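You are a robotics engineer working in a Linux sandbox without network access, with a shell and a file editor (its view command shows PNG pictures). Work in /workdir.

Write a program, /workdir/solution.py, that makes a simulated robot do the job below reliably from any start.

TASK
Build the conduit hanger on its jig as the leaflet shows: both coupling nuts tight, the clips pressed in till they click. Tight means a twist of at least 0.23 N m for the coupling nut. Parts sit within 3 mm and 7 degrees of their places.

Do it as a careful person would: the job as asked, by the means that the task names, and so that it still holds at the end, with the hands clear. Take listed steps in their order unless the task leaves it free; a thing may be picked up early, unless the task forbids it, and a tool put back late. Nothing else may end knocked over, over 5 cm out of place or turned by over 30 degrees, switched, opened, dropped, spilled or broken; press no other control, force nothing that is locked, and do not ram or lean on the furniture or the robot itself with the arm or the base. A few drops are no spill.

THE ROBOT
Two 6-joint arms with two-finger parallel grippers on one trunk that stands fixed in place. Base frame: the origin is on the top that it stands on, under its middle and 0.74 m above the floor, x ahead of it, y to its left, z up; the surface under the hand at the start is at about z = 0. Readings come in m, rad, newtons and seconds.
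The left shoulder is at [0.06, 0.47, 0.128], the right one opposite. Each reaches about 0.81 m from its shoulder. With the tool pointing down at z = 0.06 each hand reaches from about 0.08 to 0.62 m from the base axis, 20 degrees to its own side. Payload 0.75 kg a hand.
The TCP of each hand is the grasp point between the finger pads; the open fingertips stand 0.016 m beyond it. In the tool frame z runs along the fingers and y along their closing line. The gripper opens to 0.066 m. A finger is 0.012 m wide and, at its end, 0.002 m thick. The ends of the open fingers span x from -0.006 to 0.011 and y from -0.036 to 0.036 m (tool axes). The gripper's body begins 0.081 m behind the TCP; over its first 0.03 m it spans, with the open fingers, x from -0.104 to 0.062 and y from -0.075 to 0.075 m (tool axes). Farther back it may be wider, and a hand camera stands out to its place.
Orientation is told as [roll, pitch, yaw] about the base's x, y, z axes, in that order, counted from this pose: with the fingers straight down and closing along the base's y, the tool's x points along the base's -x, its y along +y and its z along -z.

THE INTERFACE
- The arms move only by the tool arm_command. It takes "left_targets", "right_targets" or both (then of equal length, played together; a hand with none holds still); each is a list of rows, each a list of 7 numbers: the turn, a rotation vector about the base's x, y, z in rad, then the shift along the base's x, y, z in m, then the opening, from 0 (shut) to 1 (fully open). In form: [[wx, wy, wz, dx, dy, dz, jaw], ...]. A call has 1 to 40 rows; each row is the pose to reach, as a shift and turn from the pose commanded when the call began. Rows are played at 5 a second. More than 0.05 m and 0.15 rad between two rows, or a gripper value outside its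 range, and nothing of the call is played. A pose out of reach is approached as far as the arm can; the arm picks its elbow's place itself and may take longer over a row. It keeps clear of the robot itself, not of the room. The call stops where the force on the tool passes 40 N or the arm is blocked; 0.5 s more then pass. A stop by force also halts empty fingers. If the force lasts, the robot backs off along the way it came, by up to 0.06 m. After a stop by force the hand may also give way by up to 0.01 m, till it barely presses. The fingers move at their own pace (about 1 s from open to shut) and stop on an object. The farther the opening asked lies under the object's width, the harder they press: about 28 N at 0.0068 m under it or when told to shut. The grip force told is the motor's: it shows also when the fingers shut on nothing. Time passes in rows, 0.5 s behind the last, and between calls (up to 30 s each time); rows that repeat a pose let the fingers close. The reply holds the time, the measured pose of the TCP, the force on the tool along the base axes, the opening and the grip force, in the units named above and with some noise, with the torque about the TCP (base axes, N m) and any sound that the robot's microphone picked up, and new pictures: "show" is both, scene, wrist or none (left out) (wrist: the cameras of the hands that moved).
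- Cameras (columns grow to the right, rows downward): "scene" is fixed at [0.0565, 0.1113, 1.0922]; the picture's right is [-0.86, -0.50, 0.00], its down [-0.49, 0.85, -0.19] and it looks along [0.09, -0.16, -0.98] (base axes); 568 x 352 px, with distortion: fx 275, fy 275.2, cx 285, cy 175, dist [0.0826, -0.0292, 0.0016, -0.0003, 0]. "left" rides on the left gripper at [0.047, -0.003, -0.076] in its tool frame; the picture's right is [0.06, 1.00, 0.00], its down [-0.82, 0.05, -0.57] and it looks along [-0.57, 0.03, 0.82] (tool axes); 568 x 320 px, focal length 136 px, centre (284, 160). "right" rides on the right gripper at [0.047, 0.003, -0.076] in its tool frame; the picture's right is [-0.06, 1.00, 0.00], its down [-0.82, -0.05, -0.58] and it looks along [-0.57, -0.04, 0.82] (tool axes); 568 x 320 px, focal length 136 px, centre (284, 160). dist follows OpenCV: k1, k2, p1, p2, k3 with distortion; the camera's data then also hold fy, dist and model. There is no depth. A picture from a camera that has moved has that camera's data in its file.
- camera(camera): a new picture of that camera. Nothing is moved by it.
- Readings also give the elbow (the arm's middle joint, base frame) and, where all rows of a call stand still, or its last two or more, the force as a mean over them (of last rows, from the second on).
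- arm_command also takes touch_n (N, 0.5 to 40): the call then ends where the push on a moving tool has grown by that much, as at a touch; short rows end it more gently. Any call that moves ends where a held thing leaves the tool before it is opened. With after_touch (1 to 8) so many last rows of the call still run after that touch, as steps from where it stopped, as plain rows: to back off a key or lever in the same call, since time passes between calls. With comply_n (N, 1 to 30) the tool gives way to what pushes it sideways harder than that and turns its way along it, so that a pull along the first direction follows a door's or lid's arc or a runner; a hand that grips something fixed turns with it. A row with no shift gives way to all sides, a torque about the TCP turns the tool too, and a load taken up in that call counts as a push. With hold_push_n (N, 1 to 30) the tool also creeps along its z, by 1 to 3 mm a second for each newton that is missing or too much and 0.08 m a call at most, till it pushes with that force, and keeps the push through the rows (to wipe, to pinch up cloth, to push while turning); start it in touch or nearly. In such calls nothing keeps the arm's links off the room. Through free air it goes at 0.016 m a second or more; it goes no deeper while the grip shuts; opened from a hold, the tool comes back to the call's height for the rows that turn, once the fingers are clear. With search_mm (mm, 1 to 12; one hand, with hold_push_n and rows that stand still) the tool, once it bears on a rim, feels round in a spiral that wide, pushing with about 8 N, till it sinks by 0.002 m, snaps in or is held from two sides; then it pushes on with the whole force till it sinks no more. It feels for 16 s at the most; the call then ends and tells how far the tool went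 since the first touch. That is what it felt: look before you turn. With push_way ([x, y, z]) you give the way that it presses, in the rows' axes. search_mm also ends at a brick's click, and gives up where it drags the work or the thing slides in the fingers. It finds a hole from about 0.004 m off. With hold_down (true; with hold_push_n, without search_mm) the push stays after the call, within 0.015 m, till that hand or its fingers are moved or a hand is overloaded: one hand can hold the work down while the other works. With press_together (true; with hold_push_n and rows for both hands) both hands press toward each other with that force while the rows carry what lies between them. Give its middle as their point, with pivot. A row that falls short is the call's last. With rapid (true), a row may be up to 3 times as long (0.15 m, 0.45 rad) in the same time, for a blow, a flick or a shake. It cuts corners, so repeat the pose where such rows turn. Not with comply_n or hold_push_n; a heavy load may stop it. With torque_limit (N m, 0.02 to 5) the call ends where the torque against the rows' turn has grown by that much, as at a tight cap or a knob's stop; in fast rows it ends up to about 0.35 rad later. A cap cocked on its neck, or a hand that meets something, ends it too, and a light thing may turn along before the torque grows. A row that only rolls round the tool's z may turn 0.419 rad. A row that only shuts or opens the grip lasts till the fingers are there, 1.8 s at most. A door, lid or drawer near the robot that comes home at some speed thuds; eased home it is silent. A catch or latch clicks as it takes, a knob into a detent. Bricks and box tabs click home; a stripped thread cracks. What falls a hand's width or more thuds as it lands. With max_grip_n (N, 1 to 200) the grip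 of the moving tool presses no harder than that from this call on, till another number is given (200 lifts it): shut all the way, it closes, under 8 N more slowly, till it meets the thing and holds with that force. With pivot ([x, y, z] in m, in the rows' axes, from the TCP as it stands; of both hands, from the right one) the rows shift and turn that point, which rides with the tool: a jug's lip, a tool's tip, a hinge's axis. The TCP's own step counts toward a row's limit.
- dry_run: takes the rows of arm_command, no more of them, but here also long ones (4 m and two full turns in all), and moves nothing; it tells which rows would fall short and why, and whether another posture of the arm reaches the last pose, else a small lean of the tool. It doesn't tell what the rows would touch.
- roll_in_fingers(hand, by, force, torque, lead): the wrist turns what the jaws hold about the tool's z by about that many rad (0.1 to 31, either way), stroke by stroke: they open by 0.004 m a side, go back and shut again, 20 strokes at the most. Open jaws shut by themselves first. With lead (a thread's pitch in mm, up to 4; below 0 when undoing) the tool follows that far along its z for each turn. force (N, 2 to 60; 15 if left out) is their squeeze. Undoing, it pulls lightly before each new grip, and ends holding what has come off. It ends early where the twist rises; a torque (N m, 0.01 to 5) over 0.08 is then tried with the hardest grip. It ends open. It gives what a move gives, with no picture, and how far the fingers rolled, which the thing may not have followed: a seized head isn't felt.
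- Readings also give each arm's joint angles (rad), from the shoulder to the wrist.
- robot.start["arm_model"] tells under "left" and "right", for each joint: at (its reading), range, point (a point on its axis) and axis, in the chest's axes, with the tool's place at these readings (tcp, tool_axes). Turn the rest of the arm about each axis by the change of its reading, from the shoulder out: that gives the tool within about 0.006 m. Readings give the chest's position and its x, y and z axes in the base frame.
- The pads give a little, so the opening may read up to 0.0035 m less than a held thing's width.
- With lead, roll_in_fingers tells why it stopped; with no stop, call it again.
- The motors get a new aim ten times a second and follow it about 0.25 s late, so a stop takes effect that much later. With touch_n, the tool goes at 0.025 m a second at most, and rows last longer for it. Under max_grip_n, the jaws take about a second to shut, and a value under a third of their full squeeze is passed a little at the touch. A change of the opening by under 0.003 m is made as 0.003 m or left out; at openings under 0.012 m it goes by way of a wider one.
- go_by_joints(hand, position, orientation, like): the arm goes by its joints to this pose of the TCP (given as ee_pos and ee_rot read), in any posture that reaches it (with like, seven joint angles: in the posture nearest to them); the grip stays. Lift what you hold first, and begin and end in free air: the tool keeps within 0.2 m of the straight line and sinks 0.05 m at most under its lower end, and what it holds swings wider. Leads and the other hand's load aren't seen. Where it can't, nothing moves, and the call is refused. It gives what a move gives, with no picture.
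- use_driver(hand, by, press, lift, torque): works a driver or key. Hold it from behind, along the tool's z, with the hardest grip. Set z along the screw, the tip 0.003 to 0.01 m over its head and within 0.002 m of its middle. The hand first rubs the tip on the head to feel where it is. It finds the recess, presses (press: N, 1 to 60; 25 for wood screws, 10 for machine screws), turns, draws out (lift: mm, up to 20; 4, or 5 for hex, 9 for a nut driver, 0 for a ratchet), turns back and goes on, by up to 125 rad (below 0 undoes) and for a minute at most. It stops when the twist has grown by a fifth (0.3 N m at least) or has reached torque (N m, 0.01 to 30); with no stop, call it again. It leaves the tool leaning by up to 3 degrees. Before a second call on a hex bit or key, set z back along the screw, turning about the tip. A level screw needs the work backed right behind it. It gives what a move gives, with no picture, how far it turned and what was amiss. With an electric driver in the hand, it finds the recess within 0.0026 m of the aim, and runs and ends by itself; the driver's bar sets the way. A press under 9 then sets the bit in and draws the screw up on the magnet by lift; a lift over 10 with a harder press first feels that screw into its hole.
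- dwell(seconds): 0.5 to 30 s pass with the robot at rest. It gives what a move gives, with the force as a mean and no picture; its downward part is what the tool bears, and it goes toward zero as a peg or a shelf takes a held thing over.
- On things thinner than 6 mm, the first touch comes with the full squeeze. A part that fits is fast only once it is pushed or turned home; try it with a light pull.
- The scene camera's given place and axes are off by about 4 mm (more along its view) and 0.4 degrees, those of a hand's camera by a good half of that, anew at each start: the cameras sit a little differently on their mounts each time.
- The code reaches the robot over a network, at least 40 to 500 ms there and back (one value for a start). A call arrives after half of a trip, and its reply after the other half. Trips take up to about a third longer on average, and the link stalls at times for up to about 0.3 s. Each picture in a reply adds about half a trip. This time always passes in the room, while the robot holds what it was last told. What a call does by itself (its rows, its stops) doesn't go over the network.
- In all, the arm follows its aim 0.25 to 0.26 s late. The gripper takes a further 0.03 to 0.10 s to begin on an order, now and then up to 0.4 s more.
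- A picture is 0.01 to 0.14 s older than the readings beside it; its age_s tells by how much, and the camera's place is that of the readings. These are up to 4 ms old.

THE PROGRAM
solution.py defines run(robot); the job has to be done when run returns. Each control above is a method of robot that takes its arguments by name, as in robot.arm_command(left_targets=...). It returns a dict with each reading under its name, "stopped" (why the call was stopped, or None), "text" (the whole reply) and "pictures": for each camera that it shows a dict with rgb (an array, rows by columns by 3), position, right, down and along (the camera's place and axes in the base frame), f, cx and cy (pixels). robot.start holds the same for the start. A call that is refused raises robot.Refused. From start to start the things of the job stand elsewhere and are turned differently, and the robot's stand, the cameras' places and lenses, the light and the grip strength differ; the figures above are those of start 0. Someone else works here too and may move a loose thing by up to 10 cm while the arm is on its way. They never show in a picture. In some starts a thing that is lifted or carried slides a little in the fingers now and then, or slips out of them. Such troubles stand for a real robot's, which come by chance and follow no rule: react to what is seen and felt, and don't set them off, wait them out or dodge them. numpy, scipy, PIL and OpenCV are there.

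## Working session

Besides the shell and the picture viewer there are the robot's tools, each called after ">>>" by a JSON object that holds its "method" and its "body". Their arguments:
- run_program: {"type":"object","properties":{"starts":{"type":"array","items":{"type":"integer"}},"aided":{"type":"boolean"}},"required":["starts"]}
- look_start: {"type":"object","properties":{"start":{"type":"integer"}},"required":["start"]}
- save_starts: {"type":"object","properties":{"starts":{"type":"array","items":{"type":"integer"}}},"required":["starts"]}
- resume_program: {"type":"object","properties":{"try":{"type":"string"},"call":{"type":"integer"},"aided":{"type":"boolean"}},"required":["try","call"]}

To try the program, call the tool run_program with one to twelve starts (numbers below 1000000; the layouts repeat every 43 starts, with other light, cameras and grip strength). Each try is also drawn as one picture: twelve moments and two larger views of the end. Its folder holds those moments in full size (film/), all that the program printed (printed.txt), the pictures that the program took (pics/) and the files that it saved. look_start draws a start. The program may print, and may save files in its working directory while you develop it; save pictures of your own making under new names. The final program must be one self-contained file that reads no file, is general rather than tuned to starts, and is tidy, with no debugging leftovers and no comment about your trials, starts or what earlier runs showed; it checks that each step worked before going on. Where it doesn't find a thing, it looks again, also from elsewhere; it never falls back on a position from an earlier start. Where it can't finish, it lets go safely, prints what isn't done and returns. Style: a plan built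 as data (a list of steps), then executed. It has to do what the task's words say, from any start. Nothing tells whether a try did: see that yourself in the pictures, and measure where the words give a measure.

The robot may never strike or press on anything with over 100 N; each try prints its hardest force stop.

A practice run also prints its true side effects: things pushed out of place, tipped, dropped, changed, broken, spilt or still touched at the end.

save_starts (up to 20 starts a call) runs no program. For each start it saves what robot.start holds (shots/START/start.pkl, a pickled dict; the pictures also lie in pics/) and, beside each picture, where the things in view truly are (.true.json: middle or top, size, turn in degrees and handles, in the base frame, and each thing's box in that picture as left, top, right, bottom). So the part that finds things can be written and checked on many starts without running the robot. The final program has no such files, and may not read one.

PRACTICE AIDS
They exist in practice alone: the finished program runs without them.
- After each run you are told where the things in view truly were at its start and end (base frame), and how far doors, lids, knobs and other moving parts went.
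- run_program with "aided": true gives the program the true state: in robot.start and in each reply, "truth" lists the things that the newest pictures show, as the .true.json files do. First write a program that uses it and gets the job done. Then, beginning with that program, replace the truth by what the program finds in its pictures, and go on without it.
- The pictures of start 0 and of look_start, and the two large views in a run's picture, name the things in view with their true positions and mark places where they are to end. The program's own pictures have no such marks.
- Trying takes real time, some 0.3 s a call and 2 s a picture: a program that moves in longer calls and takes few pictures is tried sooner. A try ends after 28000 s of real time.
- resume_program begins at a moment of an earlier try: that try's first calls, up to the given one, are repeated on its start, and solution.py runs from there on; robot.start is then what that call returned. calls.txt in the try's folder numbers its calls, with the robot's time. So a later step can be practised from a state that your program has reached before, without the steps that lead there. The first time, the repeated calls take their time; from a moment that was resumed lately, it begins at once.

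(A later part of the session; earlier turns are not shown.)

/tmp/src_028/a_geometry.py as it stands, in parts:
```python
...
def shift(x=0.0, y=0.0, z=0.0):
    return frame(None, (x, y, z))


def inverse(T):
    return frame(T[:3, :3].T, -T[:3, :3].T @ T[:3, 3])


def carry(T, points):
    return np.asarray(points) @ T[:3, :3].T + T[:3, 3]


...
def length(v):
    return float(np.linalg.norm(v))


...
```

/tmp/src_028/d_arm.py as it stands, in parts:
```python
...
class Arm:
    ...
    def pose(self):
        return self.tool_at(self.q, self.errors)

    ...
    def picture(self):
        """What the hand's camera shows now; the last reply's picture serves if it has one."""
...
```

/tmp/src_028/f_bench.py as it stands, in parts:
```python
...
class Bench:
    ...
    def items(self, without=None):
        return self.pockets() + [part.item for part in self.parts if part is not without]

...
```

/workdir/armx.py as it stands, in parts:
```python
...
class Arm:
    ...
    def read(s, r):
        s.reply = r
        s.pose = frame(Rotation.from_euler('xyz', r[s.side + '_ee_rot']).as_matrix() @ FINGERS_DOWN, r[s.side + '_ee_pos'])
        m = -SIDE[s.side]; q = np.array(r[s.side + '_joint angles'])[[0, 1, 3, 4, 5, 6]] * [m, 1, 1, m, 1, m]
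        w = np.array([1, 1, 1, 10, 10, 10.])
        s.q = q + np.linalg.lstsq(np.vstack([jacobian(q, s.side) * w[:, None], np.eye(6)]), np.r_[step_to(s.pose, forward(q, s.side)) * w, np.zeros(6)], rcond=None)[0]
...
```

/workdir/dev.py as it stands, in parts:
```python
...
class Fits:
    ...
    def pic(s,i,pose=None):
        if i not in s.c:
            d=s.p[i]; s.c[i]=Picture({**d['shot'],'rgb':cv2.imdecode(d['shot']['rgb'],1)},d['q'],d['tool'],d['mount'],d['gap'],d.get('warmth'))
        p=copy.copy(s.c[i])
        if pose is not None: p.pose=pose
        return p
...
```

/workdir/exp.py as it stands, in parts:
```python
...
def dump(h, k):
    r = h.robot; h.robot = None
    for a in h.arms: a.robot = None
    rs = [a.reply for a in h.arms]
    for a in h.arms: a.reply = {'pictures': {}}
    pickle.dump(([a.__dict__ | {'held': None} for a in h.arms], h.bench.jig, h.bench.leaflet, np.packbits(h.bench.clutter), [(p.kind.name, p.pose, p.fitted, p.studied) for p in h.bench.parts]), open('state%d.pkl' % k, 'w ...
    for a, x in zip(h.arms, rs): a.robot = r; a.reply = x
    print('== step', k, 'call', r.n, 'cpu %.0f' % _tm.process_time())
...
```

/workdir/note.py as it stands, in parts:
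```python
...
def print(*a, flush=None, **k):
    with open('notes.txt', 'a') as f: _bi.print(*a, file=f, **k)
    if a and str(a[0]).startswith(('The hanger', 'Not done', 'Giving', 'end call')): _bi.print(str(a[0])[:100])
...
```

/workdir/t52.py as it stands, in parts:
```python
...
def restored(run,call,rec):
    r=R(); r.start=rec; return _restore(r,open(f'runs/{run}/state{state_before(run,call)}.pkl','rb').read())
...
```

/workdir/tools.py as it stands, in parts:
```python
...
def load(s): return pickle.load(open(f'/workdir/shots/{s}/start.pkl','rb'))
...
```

View /workdir/v/a.png

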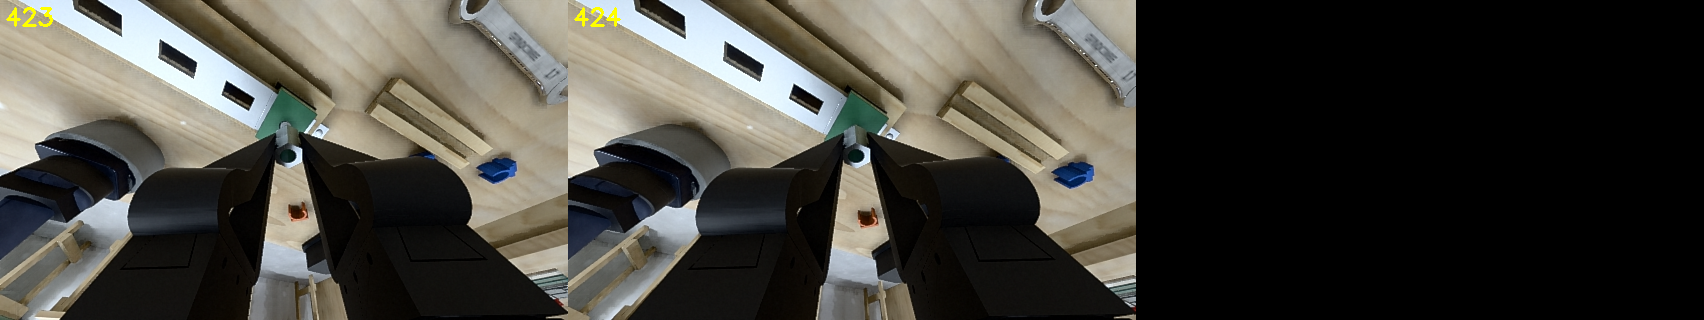

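```bash
cd /workdir; cat > t79.py <<'E'
import pickle,glob,sys,numpy as np,re
def recs(path):
    f=open(path,'rb')
    while True:
        try: yield pickle.load(f)
        except EOFError: return
rows=[]
for d in sorted(glob.glob('runs/02[5789]_start*')):
    L=[]
    for i,(n,k,r) in enumerate(recs(d+'/log.pkl')):
        r['pictures']=list(r['pictures']); L.append((n,k,r))
    last=-99
    for i,(n,k,r) in enumerate(L):
        if k.get('torque_limit')==0.15:
            if i-last>45 or any(L[j][2]['pictures'] for j in range(last,i)):
                s='left' if 'left_targets' in k else 'right'; b=L[i-1][2]
                j=max(j for j in range(i) if L[j][2]['pictures']); pic=L[j][2]
                nxt=next((L[j][2][s+'_finger_gap'] for j in range(i+3,min(i+25,len(L))) if s+'_targets' in L[j][1] and L[j][1][s+'_targets'][-1][6]==0),None)
                P=lambda r:np.array(r[s+'_ee_pos'])*1e3
                rows.append('%s %s %d F %.1f>%.1f dz %.1f dxy %.1f Tz %.2f>%.2f Fxy %.1f>%.1f next gap %s'%(d[5:],s[0],i,b[s+'_wrist_force'][2],r[s+'_wrist_force'][2],(P(r)-P(b))[2],np.linalg.norm((P(r)-P(b))[:2]),b[s+'_wrist_torque'][2],r[s+'_wrist_torque'][2],np.hypot(*b[s+'_wrist_force'][:2]),np.hypot(*r[s+'_wrist_force'][:2]),nxt))
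            last=i
print('\n'.join(rows))
E
python t79.py > o1.txt; wc -l o1.txt; awk '{print}' o1.txt | grep -v "^025" | cut -c1-120
```

```text
86 o1.txt
027_start109 l 270 F 11.6>9.1 dz -1.5 dxy 0.4 Tz 0.00>0.07 Fxy 1.1>0.7 next gap 0.0158
027_start109 r 382 F 7.9>11.1 dz -1.7 dxy 0.5 Tz -0.01>-0.03 Fxy 0.9>2.2 next gap 0.0158
027_start69 l 261 F 9.1>3.5 dz -1.1 dxy 0.9 Tz 0.01>0.03 Fxy 1.2>1.5 next gap 0.0162
027_start69 r 352 F 9.2>2.7 dz -1.3 dxy 0.7 Tz 0.02>0.04 Fxy 0.7>0.3 next gap 0.0162
027_start70 l 240 F 7.4>6.8 dz -1.2 dxy 0.8 Tz 0.00>0.05 Fxy 0.2>1.7 next gap 0.016
027_start70 r 337 F 11.6>6.5 dz -1.3 dxy 0.8 Tz -0.05>0.00 Fxy 2.0>1.6 next gap 0.016
027_start71 l 249 F 9.7>6.3 dz -1.3 dxy 0.2 Tz -0.03>0.03 Fxy 1.3>0.4 next gap 0.0159
027_start71 r 337 F 7.0>3.8 dz -1.2 dxy 0.6 Tz 0.01>0.01 Fxy 1.4>1.4 next gap 0.0159
027_start72 l 302 F 8.7>9.1 dz -1.6 dxy 0.7 Tz 0.01>-0.01 Fxy 1.1>1.7 next gap 0.0161
027_start72 r 403 F 11.3>7.4 dz -0.3 dxy 0.9 Tz -0.01>0.03 Fxy 0.3>1.9 next gap 0.0
027_start73 l 256 F 9.4>6.0 dz -1.3 dxy 0.2 Tz 0.02>0.03 Fxy 0.4>2.7 next gap 0.016
027_start73 r 342 F 8.0>5.8 dz -1.2 dxy 0.8 Tz 0.01>0.04 Fxy 2.0>0.1 next gap 0.0164
027_start75 l 231 F 9.9>3.5 dz -1.8 dxy 1.0 Tz 0.01>0.02 Fxy 0.6>1.0 next gap 0.0161
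027_start75 r 333 F 9.9>2.9 dz -1.6 dxy 1.1 Tz -0.01>0.00 Fxy 0.9>5.5 next gap 0.0161
027_start76 l 336 F 9.8>3.9 dz -1.3 dxy 0.1 Tz 0.04>0.04 Fxy 0.9>1.3 next gap 0.0161
027_start76 r 446 F 13.9>9.2 dz -1.5 dxy 0.8 Tz -0.02>0.06 Fxy 2.3>1.7 next gap 0.0161
028_start68 l 292 F 10.3>6.3 dz -1.2 dxy 0.7 Tz -0.02>0.01 Fxy 1.3>0.7 next gap 0.0162
028_start68 r 387 F 8.6>5.2 dz -0.9 dxy 0.4 Tz 0.00>0.05 Fxy 0.8>0.6 next gap 0.0162
028_start72 l 282 F 12.3>7.4 dz -1.1 dxy 0.5 Tz 0.00>0.00 Fxy 0.8>1.1 next gap 0.0161
028_start72 r 374 F 10.8>8.3 dz -1.4 dxy 0.5 Tz 0.02>0.05 Fxy 2.4>1.0 next gap 0.0161
028_start73 l 243 F 10.6>5.8 dz -1.0 dxy 0.4 Tz -0.01>0.04 Fxy 1.6>0.6 next gap 0.016
028_start73 r 327 F 8.3>2.5 dz -1.5 dxy 1.8 Tz 0.00>-0.01 Fxy 1.7>2.3 next gap 0.016
028_start74 l 281 F 7.3>3.0 dz -1.4 dxy 0.9 Tz -0.04>0.01 Fxy 1.7>1.2 next gap 0.0161
028_start74 r 372 F 10.6>9.5 dz -1.2 dxy 0.5 Tz 0.00>-0.04 Fxy 0.6>0.8 next gap 0.0161
028_start78 l 261 F 11.7>4.5 dz -1.3 dxy 1.0 Tz -0.02>0.01 Fxy 1.2>0.6 next gap 0.016
028_start78 r 366 F 12.6>13.5 dz -1.4 dxy 0.1 Tz -0.03>0.04 Fxy 1.6>1.6 next gap 0.0163
028_start79 l 275 F 11.2>6.6 dz -1.3 dxy 0.7 Tz -0.02>0.01 Fxy 2.2>0.5 next gap 0.0161
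028_start79 r 378 F 13.7>13.2 dz -1.3 dxy 0.6 Tz -0.02>-0.01 Fxy 2.2>3.0 next gap 0.0161
028_start80 l 296 F 9.9>5.0 dz -1.6 dxy 0.6 Tz 0.04>0.03 Fxy 1.5>2.8 next gap 0.016
028_start80 r 381 F 10.2>8.7 dz -1.4 dxy 0.9 Tz 0.00>0.00 Fxy 6.3>9.0 next gap 0.0161
028_start81 l 305 F 8.0>3.7 dz -1.5 dxy 0.9 Tz 0.01>0.07 Fxy 0.3>3.7 next gap 0.0161
028_start81 r 395 F 11.6>4.5 dz -1.0 dxy 0.2 Tz 0.03>0.02 Fxy 0.9>1.9 next gap 0.0161
028_start82 l 245 F 8.7>9.3 dz -1.1 dxy 0.5 Tz -0.04>0.03 Fxy 0.7>1.5 next gap 0.0158
028_start82 r 329 F 7.7>5.6 dz -1.7 dxy 0.4 Tz 0.01>0.04 Fxy 0.9>0.1 next gap 0.0162
028_start83 l 279 F 11.1>8.9 dz -1.4 dxy 0.2 Tz 0.00>0.06 Fxy 1.4>2.8 next gap 0.0161
028_start83 r 373 F 8.1>3.7 dz -1.3 dxy 0.1 Tz 0.02>0.02 Fxy 0.2>1.0 next gap 0.0161
028_start84 l 252 F 6.8>4.7 dz -1.3 dxy 0.3 Tz 0.00>0.06 Fxy 0.6>0.2 next gap 0.016
028_start84 r 340 F 8.5>5.7 dz -1.5 dxy 0.4 Tz -0.01>0.02 Fxy 0.6>0.3 next gap 0.016
028_start85 l 266 F 11.7>7.4 dz -1.6 dxy 0.8 Tz 0.02>0.07 Fxy 0.4>1.1 next gap 0.0163
028_start85 r 368 F 11.5>8.4 dz -1.3 dxy 0.9 Tz -0.05>0.03 Fxy 5.0>4.1 next gap 0.0163
029_start87 l 254 F 10.0>5.5 dz -1.1 dxy 0.4 Tz 0.00>0.05 Fxy 0.9>0.6 next gap 0.016
029_start87 r 375 F 10.1>3.1 dz -1.3 dxy 0.4 Tz 0.03>0.02 Fxy 1.7>5.1 next gap 0.0162
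029_start88 l 280 F 10.0>5.4 dz -1.5 dxy 0.4 Tz -0.02>0.04 Fxy 0.8>4.5 next gap 0.016
029_start88 r 370 F 10.2>0.1 dz -1.0 dxy 0.5 Tz 0.02>0.02 Fxy 2.7>1.9 next gap 0.016
029_start89 l 259 F 7.6>4.0 dz -1.2 dxy 0.4 Tz -0.02>0.02 Fxy 0.7>0.9 next gap 0.0161
029_start89 r 350 F 8.8>2.5 dz -1.3 dxy 0.8 Tz -0.03>0.02 Fxy 1.9>1.9 next gap 0.0161
029_start90 l 269 F 11.0>5.8 dz -2.2 dxy 1.6 Tz -0.03>0.03 Fxy 2.4>2.0 next gap 0.016
029_start90 r 356 F 10.0>0.9 dz -1.2 dxy 0.6 Tz -0.01>0.04 Fxy 1.0>2.7 next gap 0.016
029_start91 l 314 F 7.4>3.0 dz -1.4 dxy 0.4 Tz -0.04>0.00 Fxy 1.0>0.1 next gap 0.016
029_start91 r 429 F 10.5>9.5 dz -0.7 dxy 1.0 Tz 0.01>0.09 Fxy 0.3>2.8 next gap 0.0
029_start92 r 245 F 7.2>1.7 dz -1.5 dxy 0.7 Tz -0.01>0.01 Fxy 2.1>2.9 next gap 0.016
029_start92 r 342 F 8.1>3.4 dz -1.3 dxy 0.8 Tz -0.01>0.05 Fxy 1.5>0.8 next gap 0.016
029_start93 l 240 F 9.9>4.3 dz -1.9 dxy 0.5 Tz 0.02>0.03 Fxy 1.0>2.2 next gap 0.0161
029_start93 r 349 F 7.3>5.5 dz -1.2 dxy 0.3 Tz 0.01>0.03 Fxy 0.9>0.6 next gap 0.0161
029_start94 l 282 F 12.4>6.3 dz -1.6 dxy 1.0 Tz -0.01>0.05 Fxy 0.1>2.8 next gap 0.0163
029_start94 r 382 F 8.1>3.0 dz -1.1 dxy 0.7 Tz -0.03>0.03 Fxy 2.2>1.5 next gap 0.0163
029_start95 l 272 F 9.4>6.8 dz -1.5 dxy 0.7 Tz -0.01>0.06 Fxy 1.2>2.3 next gap 0.0161
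029_start95 r 382 F 10.1>4.4 dz -1.4 dxy 0.1 Tz 0.03>0.08 Fxy 1.0>1.2 next gap 0.0161
029_start96 l 303 F 8.6>10.9 dz -0.9 dxy 0.8 Tz 0.01>0.02 Fxy 2.7>6.4 next gap 0.0159
029_start96 r 396 F 10.4>3.6 dz -1.6 dxy 1.0 Tz 0.01>0.05 Fxy 0.9>1.8 next gap 0.0159
029_start97 l 297 F 11.5>6.4 dz -1.2 dxy 1.1 Tz -0.02>-0.04 Fxy 0.3>0.9 next gap 0.0162
029_start97 r 420 F 10.8>2.6 dz -1.1 dxy 0.6 Tz 0.02>0.05 Fxy 1.6>2.0 next gap 0.0162
029_start98 l 239 F 7.8>2.4 dz -1.1 dxy 0.6 Tz 0.01>0.02 Fxy 2.4>2.1 next gap 0.016
029_start98 r 328 F 9.7>1.3 dz -1.5 dxy 0.3 Tz -0.02>0.03 Fxy 1.3>1.6 next gap 0.016
```

```bash
cd /workdir; cat > t80.py <<'E'
import pickle,glob,sys,numpy as np,re
def recs(path):
    f=open(path,'rb')
    while True:
        try: yield pickle.load(f)
        except EOFError: return
for d in sorted(glob.glob('runs/02[89]_start*'))+['runs/027_start72']:
    L=[]
    for i,(n,k,r) in enumerate(recs(d+'/log.pkl')):
        r['pictures']=list(r['pictures']); L.append((n,k,r))
    txt=open(d+'/notes.txt').read(); ms=list(re.finditer(r'held ([^\n]*?)\[([^\]]*)\] seat [^\n]*\n[^\n]*lower (\S+) aimed \S+ push \S+ \[([^\]]*)\]\n\[',txt)); m=0
    last=-99
    for i,(n,k,r) in enumerate(L):
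        if k.get('torque_limit')==0.15:
            if i-last>45 or any(L[j][2]['pictures'] for j in range(last,i)):
                s='left' if 'left_targets' in k else 'right'; b=L[i-1][2]
                j=max(j for j in range(i) if L[j][2]['pictures']); pic=L[j][2]
                P=lambda r:np.array(r[s+'_ee_pos'])*1e3
                t=min([t for t in pic['truth'] if t['name']=='coupling nut'],key=lambda t:np.linalg.norm(np.array(t['centre'])*1e3-P(pic)))
                c=np.array(t['centre'])*1e3+P(b)-P(pic); off=np.array([(c[0]-30+25)%50-25,(c[1]+12.5)%25-12.5])
                print(d[5:],s[0],'true off',off.round(1),'bottom %.1f'%(c[2]-15),'tilt',t['tilt'],'dz %.1f'%(P(r)-P(b))[2],'| held',ms[m].group(2),'| lower',ms[m].group(3),ms[m].group(4)); m+=1
            last=i
E
python t80.py | cut -c1-170
```

```text
028_start68 l true off [-0.1  0.1] bottom 64.9 tilt 179 dz -1.2 | held -1.0 -1.8 -1.0 -0.1 -0.0 -0.4 | lower 0.5 1.6 -0.2 0.7
028_start68 r true off [0.  0.1] bottom 65.5 tilt 179 dz -0.9 | held 0.2 -0.5 0.6 -0.2 0.0 -0.5 | lower 0.1 0.1 1.0 0.2
028_start72 l true off [-0.5  0. ] bottom 65.2 tilt 1 dz -1.1 | held -1.0 1.0 -0.1 -0.9 -0.1 -0.6 | lower -0.3 5.0 -1.0 -0.4
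028_start72 r true off [-0.7 -0.6] bottom 65.4 tilt 1 dz -1.4 | held 0.8 -6.0 0.4 -0.2 0.0 -0.7 | lower -0.9 1.9 -0.3 -0.4
028_start73 l true off [ 0.6 -0.7] bottom 64.9 tilt 1 dz -1.0 | held -1.4 0.5 -0.0 -1.0 -0.1 -0.9 | lower 0.4 -3.8 0.2 -0.2
028_start73 r true off [0.1 0.2] bottom 65.6 tilt 177 dz -1.5 | held -0.6 -8.6 0.7 0.3 -0.0 0.1 | lower -0.2 3.0 -0.3 0.0
028_start74 l true off [0.9 0.2] bottom 65.1 tilt 180 dz -1.4 | held -0.4 -7.8 0.4 0.4 -0.1 -0.2 | lower 0.5 0.9 0.1 -0.4
028_start74 r true off [0.5 1.5] bottom 65.5 tilt 180 dz -1.2 | held 3.2 7.9 -0.1 0.3 0.2 -0.2 | lower -1.1 -1.3 0.8 -0.1
028_start78 l true off [ 0.4 -1.3] bottom 65.1 tilt 1 dz -1.3 | held -0.0 17 -0.4 0.9 -0.0 0.9 | lower 1.7 -1.8 0.6 -1.1
028_start78 r true off [-0.2 -0. ] bottom 65.7 tilt 180 dz -1.4 | held -0.3 -10 0.6 -0.4 0.1 -0.4 | lower -0.4 -3.3 0.7 1.0
028_start79 l true off [-0.1 -1.8] bottom 66.0 tilt 179 dz -1.3 | held 1.0 2.0 -0.5 -0.0 0.1 -0.2 | lower -0.3 -0.8 -0.6 0.3
028_start79 r true off [-0.6  0.2] bottom 65.0 tilt 179 dz -1.3 | held 0.6 -3.5 0.3 -0.6 0.1 -0.6 | lower -0.8 1.5 0.8 0.1
028_start80 l true off [0.6 0.2] bottom 64.9 tilt 179 dz -1.6 | held 0.0 -5.8 -0.0 -0.3 0.1 -0.6 | lower 0.5 3.8 0.0 -0.0
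028_start80 r true off [-0.5 -0.2] bottom 65.1 tilt 1 dz -1.4 | held -0.2 7.1 0.9 0.9 -0.0 0.6 | lower 0.4 7.8 -0.0 0.6
028_start81 l true off [ 0.5 -0.6] bottom 65.6 tilt 0 dz -1.5 | held -2.2 -3.2 0.9 -0.6 -0.3 -0.7 | lower 0.1 3.6 -0.1 -0.0
028_start81 r true off [ 0.1 -0.1] bottom 65.5 tilt 180 dz -1.0 | held 0.8 -1.2 0.3 -0.5 0.1 -0.6 | lower -0.2 -2.3 0.3 0.1
028_start82 l true off [-0.2  0.4] bottom 65.7 tilt 180 dz -1.1 | held -1.5 -6.8 0.5 -0.2 -0.1 -0.5 | lower 0.5 -1.3 0.4 -0.7
028_start82 r true off [-0.4  0.2] bottom 66.0 tilt 0 dz -1.7 | held 1.7 -5.5 0.4 0.1 0.1 -0.5 | lower -0.6 -1.3 0.6 0.1
028_start83 l true off [-0.1 -0.3] bottom 65.8 tilt 1 dz -1.4 | held 0.1 15 0.4 0.6 -0.0 0.4 | lower 1.5 7.3 -0.3 -0.4
028_start83 r true off [-0.1  0.4] bottom 65.3 tilt 179 dz -1.3 | held 0.2 -6.2 0.3 -0.2 0.1 -0.6 | lower -0.2 1.9 0.5 0.6
028_start84 l true off [-0.1 -0.1] bottom 65.5 tilt 180 dz -1.3 | held -2.0 0.5 0.3 -0.1 -0.2 -0.1 | lower 0.7 0.4 -0.4 -0.7
028_start84 r true off [-0.3  0.4] bottom 65.2 tilt 0 dz -1.5 | held 0.6 -17 0.3 -0.5 0.1 -1.1 | lower 0.3 1.4 0.8 0.2
028_start85 l true off [-0.1 -0.6] bottom 65.5 tilt 0 dz -1.6 | held -2.7 -9.1 0.6 -0.1 -0.2 -0.3 | lower 0.7 -4.2 0.5 0.2
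028_start85 r true off [0.  0.2] bottom 65.2 tilt 180 dz -1.3 | held -1.1 0.5 1.2 0.2 -0.2 -0.3 | lower -0.9 2.2 0.7 0.4
029_start87 l true off [-0.3 -0.4] bottom 65.2 tilt 0 dz -1.1 | held -1.0 -4.4 0.7 -0.6 -0.1 -0.9 | lower -0.7 2.9 -0.4 -0.1
029_start87 r true off [0.2 1. ] bottom 65.2 tilt 180 dz -1.3 | held 0.1 -6.8 0.0 0.3 -0.1 -0.2 | lower 0.3 -2.7 0.9 0.0
029_start88 l true off [-0.3 -0.6] bottom 64.9 tilt 1 dz -1.5 | held -0.5 -3.9 -0.8 -0.7 -0.0 -1.1 | lower -0.4 1.9 0.2 0.7
029_start88 r true off [-0.3 -0.8] bottom 65.3 tilt 180 dz -1.0 | held 0.5 -8.5 1.0 -0.3 0.1 -0.5 | lower 0.1 4.1 0.5 0.4
029_start89 l true off [ 0.  -0.6] bottom 65.0 tilt 178 dz -1.2 | held -1.2 14 0.4 0.2 -0.1 0.6 | lower 1.2 0.2 -0.1 0.4
029_start89 r true off [-1.9  0.7] bottom 66.1 tilt 1 dz -1.3 | held -0.9 22 0.1 0.7 0.1 0.9 | lower 1.3 3.5 -0.3 0.0
029_start90 l true off [ 1.4 -1.6] bottom 65.2 tilt 0 dz -2.2 | held -1.6 -7.9 0.5 -1.3 -0.2 -1.1 | lower -0.9 -0.5 -0.1 -0.2
029_start90 r true off [-0.3 -0.1] bottom 65.8 tilt 180 dz -1.2 | held 0.9 -11 -0.6 -0.1 0.2 -0.3 | lower 0.0 -3.2 0.5 0.3
029_start91 l true off [-0.3  0.1] bottom 65.1 tilt 0 dz -1.4 | held 0.4 2.9 0.1 0.2 -0.0 -0.0 | lower 0.3 1.4 -0.2 -0.4
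029_start91 r true off [0.6 2.8] bottom 66.6 tilt 2 dz -0.7 | held 2.8 -37 0.4 -1.6 0.3 -2.5 | lower -0.9 -0.8 0.3 1.0
029_start92 r true off [ 0.  -0.7] bottom 65.0 tilt 0 dz -1.5 | held 0.7 -13 -0.9 -0.8 -0.0 -1.0 | lower 1.1 -3.5 -0.0 -0.4
029_start92 r true off [-1.   0.4] bottom 65.1 tilt 180 dz -1.3 | held 1.3 -5.3 -0.3 0.1 0.1 -0.2 | lower 0.4 6.9 0.4 0.3
029_start93 l true off [-0.2 -0.6] bottom 65.4 tilt 1 dz -1.9 | held -1.2 -2.8 -0.8 -0.3 0.1 -1.1 | lower -0.0 1.1 -0.0 0.6
029_start93 r true off [-0.8 -1.1] bottom 65.6 tilt 179 dz -1.2 | held 0.2 -16 1.7 -0.3 0.1 -0.3 | lower -0.4 -1.8 0.2 -0.3
029_start94 l true off [-0.7 -0.4] bottom 65.1 tilt 0 dz -1.6 | held -1.0 -21 0.0 -0.7 -0.1 -1.3 | lower -0.6 3.9 0.7 -0.3
029_start94 r true off [-0.8  0.3] bottom 64.9 tilt 0 dz -1.1 | held -0.2 -1.4 0.1 -0.4 0.0 -0.3 | lower -0.4 -2.3 0.4 -0.5
029_start95 l true off [-0.1 -1.8] bottom 65.6 tilt 180 dz -1.5 | held -2.2 0.2 -0.1 -0.2 -0.3 -0.4 | lower -0.6 -1.2 -0.4 0.1
029_start95 r true off [-0.6  0.5] bottom 64.9 tilt 179 dz -1.4 | held -1.9 6.2 0.6 -0.5 -0.2 -0.5 | lower -1.1 -0.1 0.5 -0.2
029_start96 l true off [-0.2 -0.6] bottom 65.1 tilt 0 dz -0.9 | held -0.3 0.6 -0.2 -0.6 -0.1 -0.6 | lower -0.4 3.2 -0.3 -0.2
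029_start96 r true off [-1.7  0.8] bottom 65.6 tilt 179 dz -1.6 | held -0.7 14 1.8 0.9 -0.1 0.6 | lower 0.9 1.0 0.5 -0.0
029_start97 l true off [-1.  -0.4] bottom 65.5 tilt 180 dz -1.2 | held 0.8 -1.1 -0.9 -0.3 -0.1 -0.6 | lower 0.3 -0.6 0.3 0.0
029_start97 r true off [-0.9  0.5] bottom 65.4 tilt 179 dz -1.1 | held -1.2 -1.0 0.7 0.3 0.1 0.5 | lower 0.7 -1.6 0.8 0.6
029_start98 l true off [-0.3  0.8] bottom 65.4 tilt 1 dz -1.1 | held 1.8 0.7 -0.6 0.2 0.2 -0.0 | lower 0.6 0.8 -0.7 -0.0
029_start98 r true off [-1.5 -0.4] bottom 65.6 tilt 179 dz -1.5 | held 2.3 -5.0 -0.2 0.2 0.3 -0.3 | lower -0.5 2.3 -0.2 0.3
027_start72 l true off [ 0.  -0.1] bottom 65.3 tilt 179 dz -1.6 | held -1.7 -0.8 0.5 -0.8 -0.2 -0.6 | lower -0.1 1.2 -0.1 -0.8
027_start72 r true off [2.1 2.6] bottom 66.6 tilt 1 dz -0.3 | held 3.8 -8.7 -1.6 -0.6 0.5 -0.2 | lower 0.3 -1.9 1.3 1.7
```

```bash
cd /workdir; cat > t81.py <<'E'
from t52 import *
import builtins
out=[]
for d in sorted(glob.glob('runs/02[89]_start*')):
    L=[]
    f=open(d+'/log.pkl','rb')
    while True:
        try: L.append(pickle.load(f))
        except EOFError: break
    txt=open(d+'/notes.txt').read(); ms=list(re.finditer(r'short \[([^\]]*)\][^\n]*\n(?:(?! take)[^\n]*\n)*?  held [^\n]*?\[([^\]]*)\] seat [^\n]*\[([^\]]*)\]\n[^\n]*lower (\S+) aimed \S+ push \S+ \[([^\]]*)\]\n\[',txt)); m=0
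    last=-99; V=lambda s:np.array(s.split(),float)
    for i,(n,k,r) in enumerate(L):
        if k.get('torque_limit')==0.15:
            if i-last>45 or any(L[j][2]['pictures'] for j in range(last,i)):
                s='left' if 'left_targets' in k else 'right'
                j=max(j for j in range(i) if L[j][2]['pictures']); pic=L[j][2]
                for p in pic['pictures'].values(): p['rgb']=cv2.imdecode(p['rgb'],1)
                h=restored(d[5:],j,pic); a=[x for x in h.arms if x.side==s][0]
                short,held,seat=(V(ms[m].group(x)) for x in (1,2,3)); m+=1
                t=min([t for t in pic['truth'] if t['name']=='coupling nut'],key=lambda t:length(np.array(t['centre'])-a.pose[:3,3]))
                tgt=min([h.bench.jig@shift(x,0,.065) for x in (-.125,.125)],key=lambda T:length(T[:3,3]-a.pose[:3,3]))
                c=np.array(t['centre'])*1e3; nominal=np.array([round((c[0]-30)/50)*50+30,round(c[1]/25)*25,65])
                seen=tgt[:3,3]*1e3+seat[1:]
                true_in_tool=carry(inverse(a.pose),(c-nominal+seen)/1e3)*1e3
                first=np.array([short[0],0,18.7+short[2]])
                fit=held[3:]+np.cross(held[:3]/1e3,[0,0,-15.])
                print(d[5:],s[0],'true-first',true_in_tool-first,'fit-first',held[3:],'rot',held[:3],'short',short,'seat',seat[1:]); out.append(np.r_[true_in_tool-first,held[3:]])
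                pickle.dump((a.picture(),a.pose,first,true_in_tool,h.bench.items()),open('/tmp/nut_%s_%d.pkl'%(d[5:],j),'wb')) if False else None
            last=i
out=np.array(out); print(out.mean(0),out.std(0),(out[:,:3]-out[:,3:]).std(0)); print(np.corrcoef(out.T).round(2))
E
python t81.py 2>&1 | cut -c1-170
```

```text
028_start68 l true-first [0.7 -0.1 0.0] fit-first [-0.1 -0.0 -0.4] rot [-1.0 -1.8 -1.0] short [-0.7 -0.4 -0.2] seat [0.6 -0.6 0.7]
028_start68 r true-first [-1.0 -0.3 -0.8] fit-first [-0.2 0.0 -0.5] rot [0.2 -0.5 0.6] short [1.3 -0.3 -0.8] seat [-0.8 -0.3 0.9]
028_start72 l true-first [-1.4 -0.8 -1.2] fit-first [-0.9 -0.1 -0.6] rot [-1.0 1.0 -0.1] short [1.2 -1.0 0.3] seat [1.3 0.2 0.6]
028_start72 r true-first [-0.9 0.2 -1.9] fit-first [-0.2 0.0 -0.7] rot [0.8 -6.0 0.4] short [0.1 0.6 1.0] seat [-0.3 -0.7 1.6]
028_start73 l true-first [-0.5 -0.5 -0.5] fit-first [-1.0 -0.1 -0.9] rot [-1.4 0.5 -0.0] short [1.1 -0.3 0.8] seat [0.4 -1.0 0.7]
028_start73 r true-first [0.5 -0.0 -0.7] fit-first [0.3 -0.0 0.1] rot [-0.6 -8.6 0.7] short [0.6 0.5 0.6] seat [-1.2 -0.4 2.4]
028_start74 l true-first [0.3 -0.9 0.2] fit-first [0.4 -0.1 -0.2] rot [-0.4 -7.8 0.4] short [-0.6 1.7 1.4] seat [0.8 0.1 0.7]
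028_start74 r true-first [0.4 -1.1 -2.0] fit-first [0.3 0.2 -0.2] rot [3.2 7.9 -0.1] short [0.4 0.8 0.3] seat [-1.3 0.6 2.2]
028_start78 l true-first [0.7 0.3 2.5] fit-first [0.9 -0.0 0.9] rot [-0.0 17 -0.4] short [0.5 -1.6 0.9] seat [0.2 -0.8 0.5]
028_start78 r true-first [-1.2 0.5 -1.5] fit-first [-0.4 0.1 -0.4] rot [-0.3 -10 0.6] short [0.0 0.3 0.1] seat [-0.9 -0.5 1.5]
028_start79 l true-first [2.0 -0.4 -1.5] fit-first [-0.0 0.1 -0.2] rot [1.0 2.0 -0.5] short [0.7 -1.0 0.5] seat [0.6 -1.0 0.8]
028_start79 r true-first [-1.5 -0.6 -1.5] fit-first [-0.6 0.1 -0.6] rot [0.6 -3.5 0.3] short [0.8 -0.6 0.1] seat [-1.1 -0.3 1.7]
028_start80 l true-first [-0.2 -0.5 -0.1] fit-first [-0.3 0.1 -0.6] rot [0.0 -5.8 -0.0] short [-0.0 -0.8 0.9] seat [1.2 -0.4 0.8]
028_start80 r true-first [-0.0 0.4 1.0] fit-first [0.9 -0.0 0.6] rot [-0.2 7.1 0.9] short [-0.5 0.4 0.3] seat [-0.8 -0.7 1.1]
028_start81 l true-first [0.3 -1.1 -1.4] fit-first [-0.6 -0.3 -0.7] rot [-2.2 -3.2 0.9] short [0.9 0.5 0.9] seat [1.1 -1.2 0.7]
028_start81 r true-first [-1.0 0.1 -1.4] fit-first [-0.5 0.1 -0.6] rot [0.8 -1.2 0.3] short [0.5 -0.3 0.6] seat [-0.8 -0.4 1.1]
028_start82 l true-first [-1.3 0.2 -0.6] fit-first [-0.2 -0.1 -0.5] rot [-1.5 -6.8 0.5] short [0.3 -0.3 0.5] seat [0.2 1.0 0.6]
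028_start82 r true-first [-0.8 -0.5 -2.0] fit-first [0.1 0.1 -0.5] rot [1.7 -5.5 0.4] short [-0.3 1.2 0.6] seat [-0.9 -0.3 1.6]
028_start83 l true-first [0.2 -0.4 1.2] fit-first [0.6 -0.0 0.4] rot [0.1 15 0.4] short [0.2 -0.0 0.6] seat [0.6 -0.7 0.2]
028_start83 r true-first [-0.7 -0.0 -1.2] fit-first [-0.2 0.1 -0.6] rot [0.2 -6.2 0.3] short [0.8 -0.4 0.5] seat [-0.6 -0.5 1.2]
028_start84 l true-first [-0.8 -0.5 0.1] fit-first [-0.1 -0.2 -0.1] rot [-2.0 0.5 0.3] short [-0.0 1.4 -2.0] seat [0.5 0.3 0.7]
028_start84 r true-first [-1.0 -0.6 -1.0] fit-first [-0.5 0.1 -1.1] rot [0.6 -17 0.3] short [-0.5 0.9 -0.8] seat [-1.1 -0.1 0.9]
028_start85 l true-first [0.6 0.6 -0.2] fit-first [-0.1 -0.2 -0.3] rot [-2.7 -9.1 0.6] short [0.8 -1.0 -0.7] seat [-0.2 -0.9 0.9]
028_start85 r true-first [-0.5 -0.5 -1.5] fit-first [0.2 -0.2 -0.3] rot [-1.1 0.5 1.2] short [-0.0 0.3 0.8] seat [-1.2 -0.2 0.8]
029_start87 l true-first [-0.0 -0.1 -1.8] fit-first [-0.6 -0.1 -0.9] rot [-1.0 -4.4 0.7] short [0.2 -1.0 1.7] seat [0.1 0.5 0.9]
029_start87 r true-first [0.3 -1.4 -0.2] fit-first [0.3 -0.1 -0.2] rot [0.1 -6.8 0.0] short [-0.5 0.9 -0.1] seat [-1.1 0.7 0.4]
029_start88 l true-first [0.6 0.7 -1.4] fit-first [-0.7 -0.0 -1.1] rot [-0.5 -3.9 -0.8] short [0.9 1.0 -0.4] seat [-0.2 -1.1 1.0]
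029_start88 r true-first [-1.4 0.6 -0.8] fit-first [-0.3 0.1 -0.5] rot [0.5 -8.5 1.0] short [0.8 0.2 -0.4] seat [-0.7 -0.9 0.9]
029_start89 l true-first [1.1 -0.2 1.8] fit-first [0.2 -0.1 0.6] rot [-1.2 14 0.4] short [0.6 0.2 0.2] seat [0.7 -1.2 0.5]
029_start89 r true-first [-0.9 -1.3 1.1] fit-first [0.7 0.1 0.9] rot [-0.9 22 0.1] short [-0.1 -0.3 0.8] seat [-0.9 -0.0 0.3]
029_start90 l true-first [0.7 -1.5 -2.2] fit-first [-1.3 -0.2 -1.1] rot [-1.6 -7.9 0.5] short [-0.6 0.2 -0.1] seat [1.5 -0.8 0.9]
029_start90 r true-first [-0.8 0.0 -1.0] fit-first [-0.1 0.2 -0.3] rot [0.9 -11 -0.6] short [0.2 -0.6 0.5] seat [-0.8 -0.5 1.1]
029_start91 l true-first [-0.4 0.4 0.1] fit-first [0.2 -0.0 -0.0] rot [0.4 2.9 0.1] short [0.8 0.5 0.8] seat [-0.2 0.5 0.8]
029_start91 r true-first [0.4 -0.9 -4.9] fit-first [-1.6 0.3 -2.5] rot [2.8 -37 0.4] short [-0.9 1.0 -0.6] seat [-1.0 0.2 0.6]
029_start92 r true-first [-0.6 0.0 0.2] fit-first [-0.8 -0.0 -1.0] rot [0.7 -13 -0.9] short [-0.3 0.1 -1.0] seat [-0.2 0.5 -0.2]
029_start92 r true-first [-0.8 -0.4 0.1] fit-first [0.1 0.1 -0.2] rot [1.3 -5.3 -0.3] short [-0.5 -1.0 0.7] seat [-0.7 0.6 0.7]
029_start93 l true-first [0.6 0.3 -1.3] fit-first [-0.3 0.1 -1.1] rot [-1.2 -2.8 -0.8] short [-0.8 0.9 -0.6] seat [0.1 -1.0 0.8]
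029_start93 r true-first [-1.4 0.3 -1.2] fit-first [-0.3 0.1 -0.3] rot [0.2 -16 1.7] short [-0.4 -1.0 0.6] seat [-0.8 -0.6 1.2]
029_start94 l true-first [-0.3 1.4 -2.0] fit-first [-0.7 -0.1 -1.3] rot [-1.0 -21 0.0] short [0.6 0.5 0.3] seat [-0.8 -0.0 0.8]
029_start94 r true-first [-1.1 -1.2 -0.6] fit-first [-0.4 0.0 -0.3] rot [-0.2 -1.4 0.1] short [-0.2 -0.4 -0.7] seat [-0.9 0.4 1.2]
029_start95 l true-first [1.8 -0.8 -1.5] fit-first [-0.2 -0.3 -0.4] rot [-2.2 0.2 -0.1] short [0.1 -0.1 0.9] seat [0.7 -1.1 1.1]
029_start95 r true-first [-1.2 -1.2 -1.5] fit-first [-0.5 -0.2 -0.5] rot [-1.9 6.2 0.6] short [0.3 0.7 -1.0] seat [-1.0 0.5 2.2]
029_start96 l true-first [-0.2 -0.3 -1.1] fit-first [-0.6 -0.1 -0.6] rot [-0.3 0.6 -0.2] short [-0.3 -0.5 -0.7] seat [-0.3 0.5 0.5]
029_start96 r true-first [-1.2 -1.4 0.8] fit-first [0.9 -0.1 0.6] rot [-0.7 14 1.8] short [0.4 0.5 1.2] seat [-0.9 0.6 1.8]
029_start97 l true-first [0.1 1.1 -0.7] fit-first [-0.3 -0.1 -0.6] rot [0.8 -1.1 -0.9] short [-0.3 1.0 -0.1] seat [-0.3 -0.3 0.6]
029_start97 r true-first [-0.9 -0.9 0.7] fit-first [0.3 0.1 0.5] rot [-1.2 -1.0 0.7] short [-1.1 0.4 -0.4] seat [-1.3 -0.2 1.0]
029_start98 l true-first [-0.7 -0.1 0.1] fit-first [0.2 0.2 -0.0] rot [1.8 0.7 -0.6] short [0.2 -0.5 -0.1] seat [0.3 0.0 0.3]
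029_start98 r true-first [-1.4 0.3 -1.5] fit-first [0.2 0.3 -0.3] rot [2.3 -5.0 -0.2] short [-0.2 -0.6 0.4] seat [-0.6 -0.9 2.1]
[-0.3 -0.3 -0.7 -0.2 -0.0 -0.4] [0.8 0.7 1.2 0.5 0.1 0.6] [1.0 0.7 0.8]
[[1.0 -0.0 0.0 0.1 -0.3 -0.0]
 [-0.0 1.0 0.0 -0.0 0.1 -0.1]
 [0.0 0.0 1.0 0.7 -0.2 0.8]
 [0.1 -0.0 0.7 1.0 0.1 0.9]
 [-0.3 0.1 -0.2 0.1 1.0 -0.1]
 [-0.0 -0.1 0.8 0.9 -0.1 1.0]]
```

```bash
cd /workdir; wc -l src/*
```

```text
   147 src/a_geometry.py
   137 src/b_shapes.py
   286 src/c_vision.py
   237 src/d_arm.py
   120 src/e_grips.py
   317 src/f_bench.py
   127 src/g_looking.py
   269 src/h_survey.py
   229 src/i_handling.py
   172 src/j_fitting.py
   183 src/k_job.py
  2224 total
```

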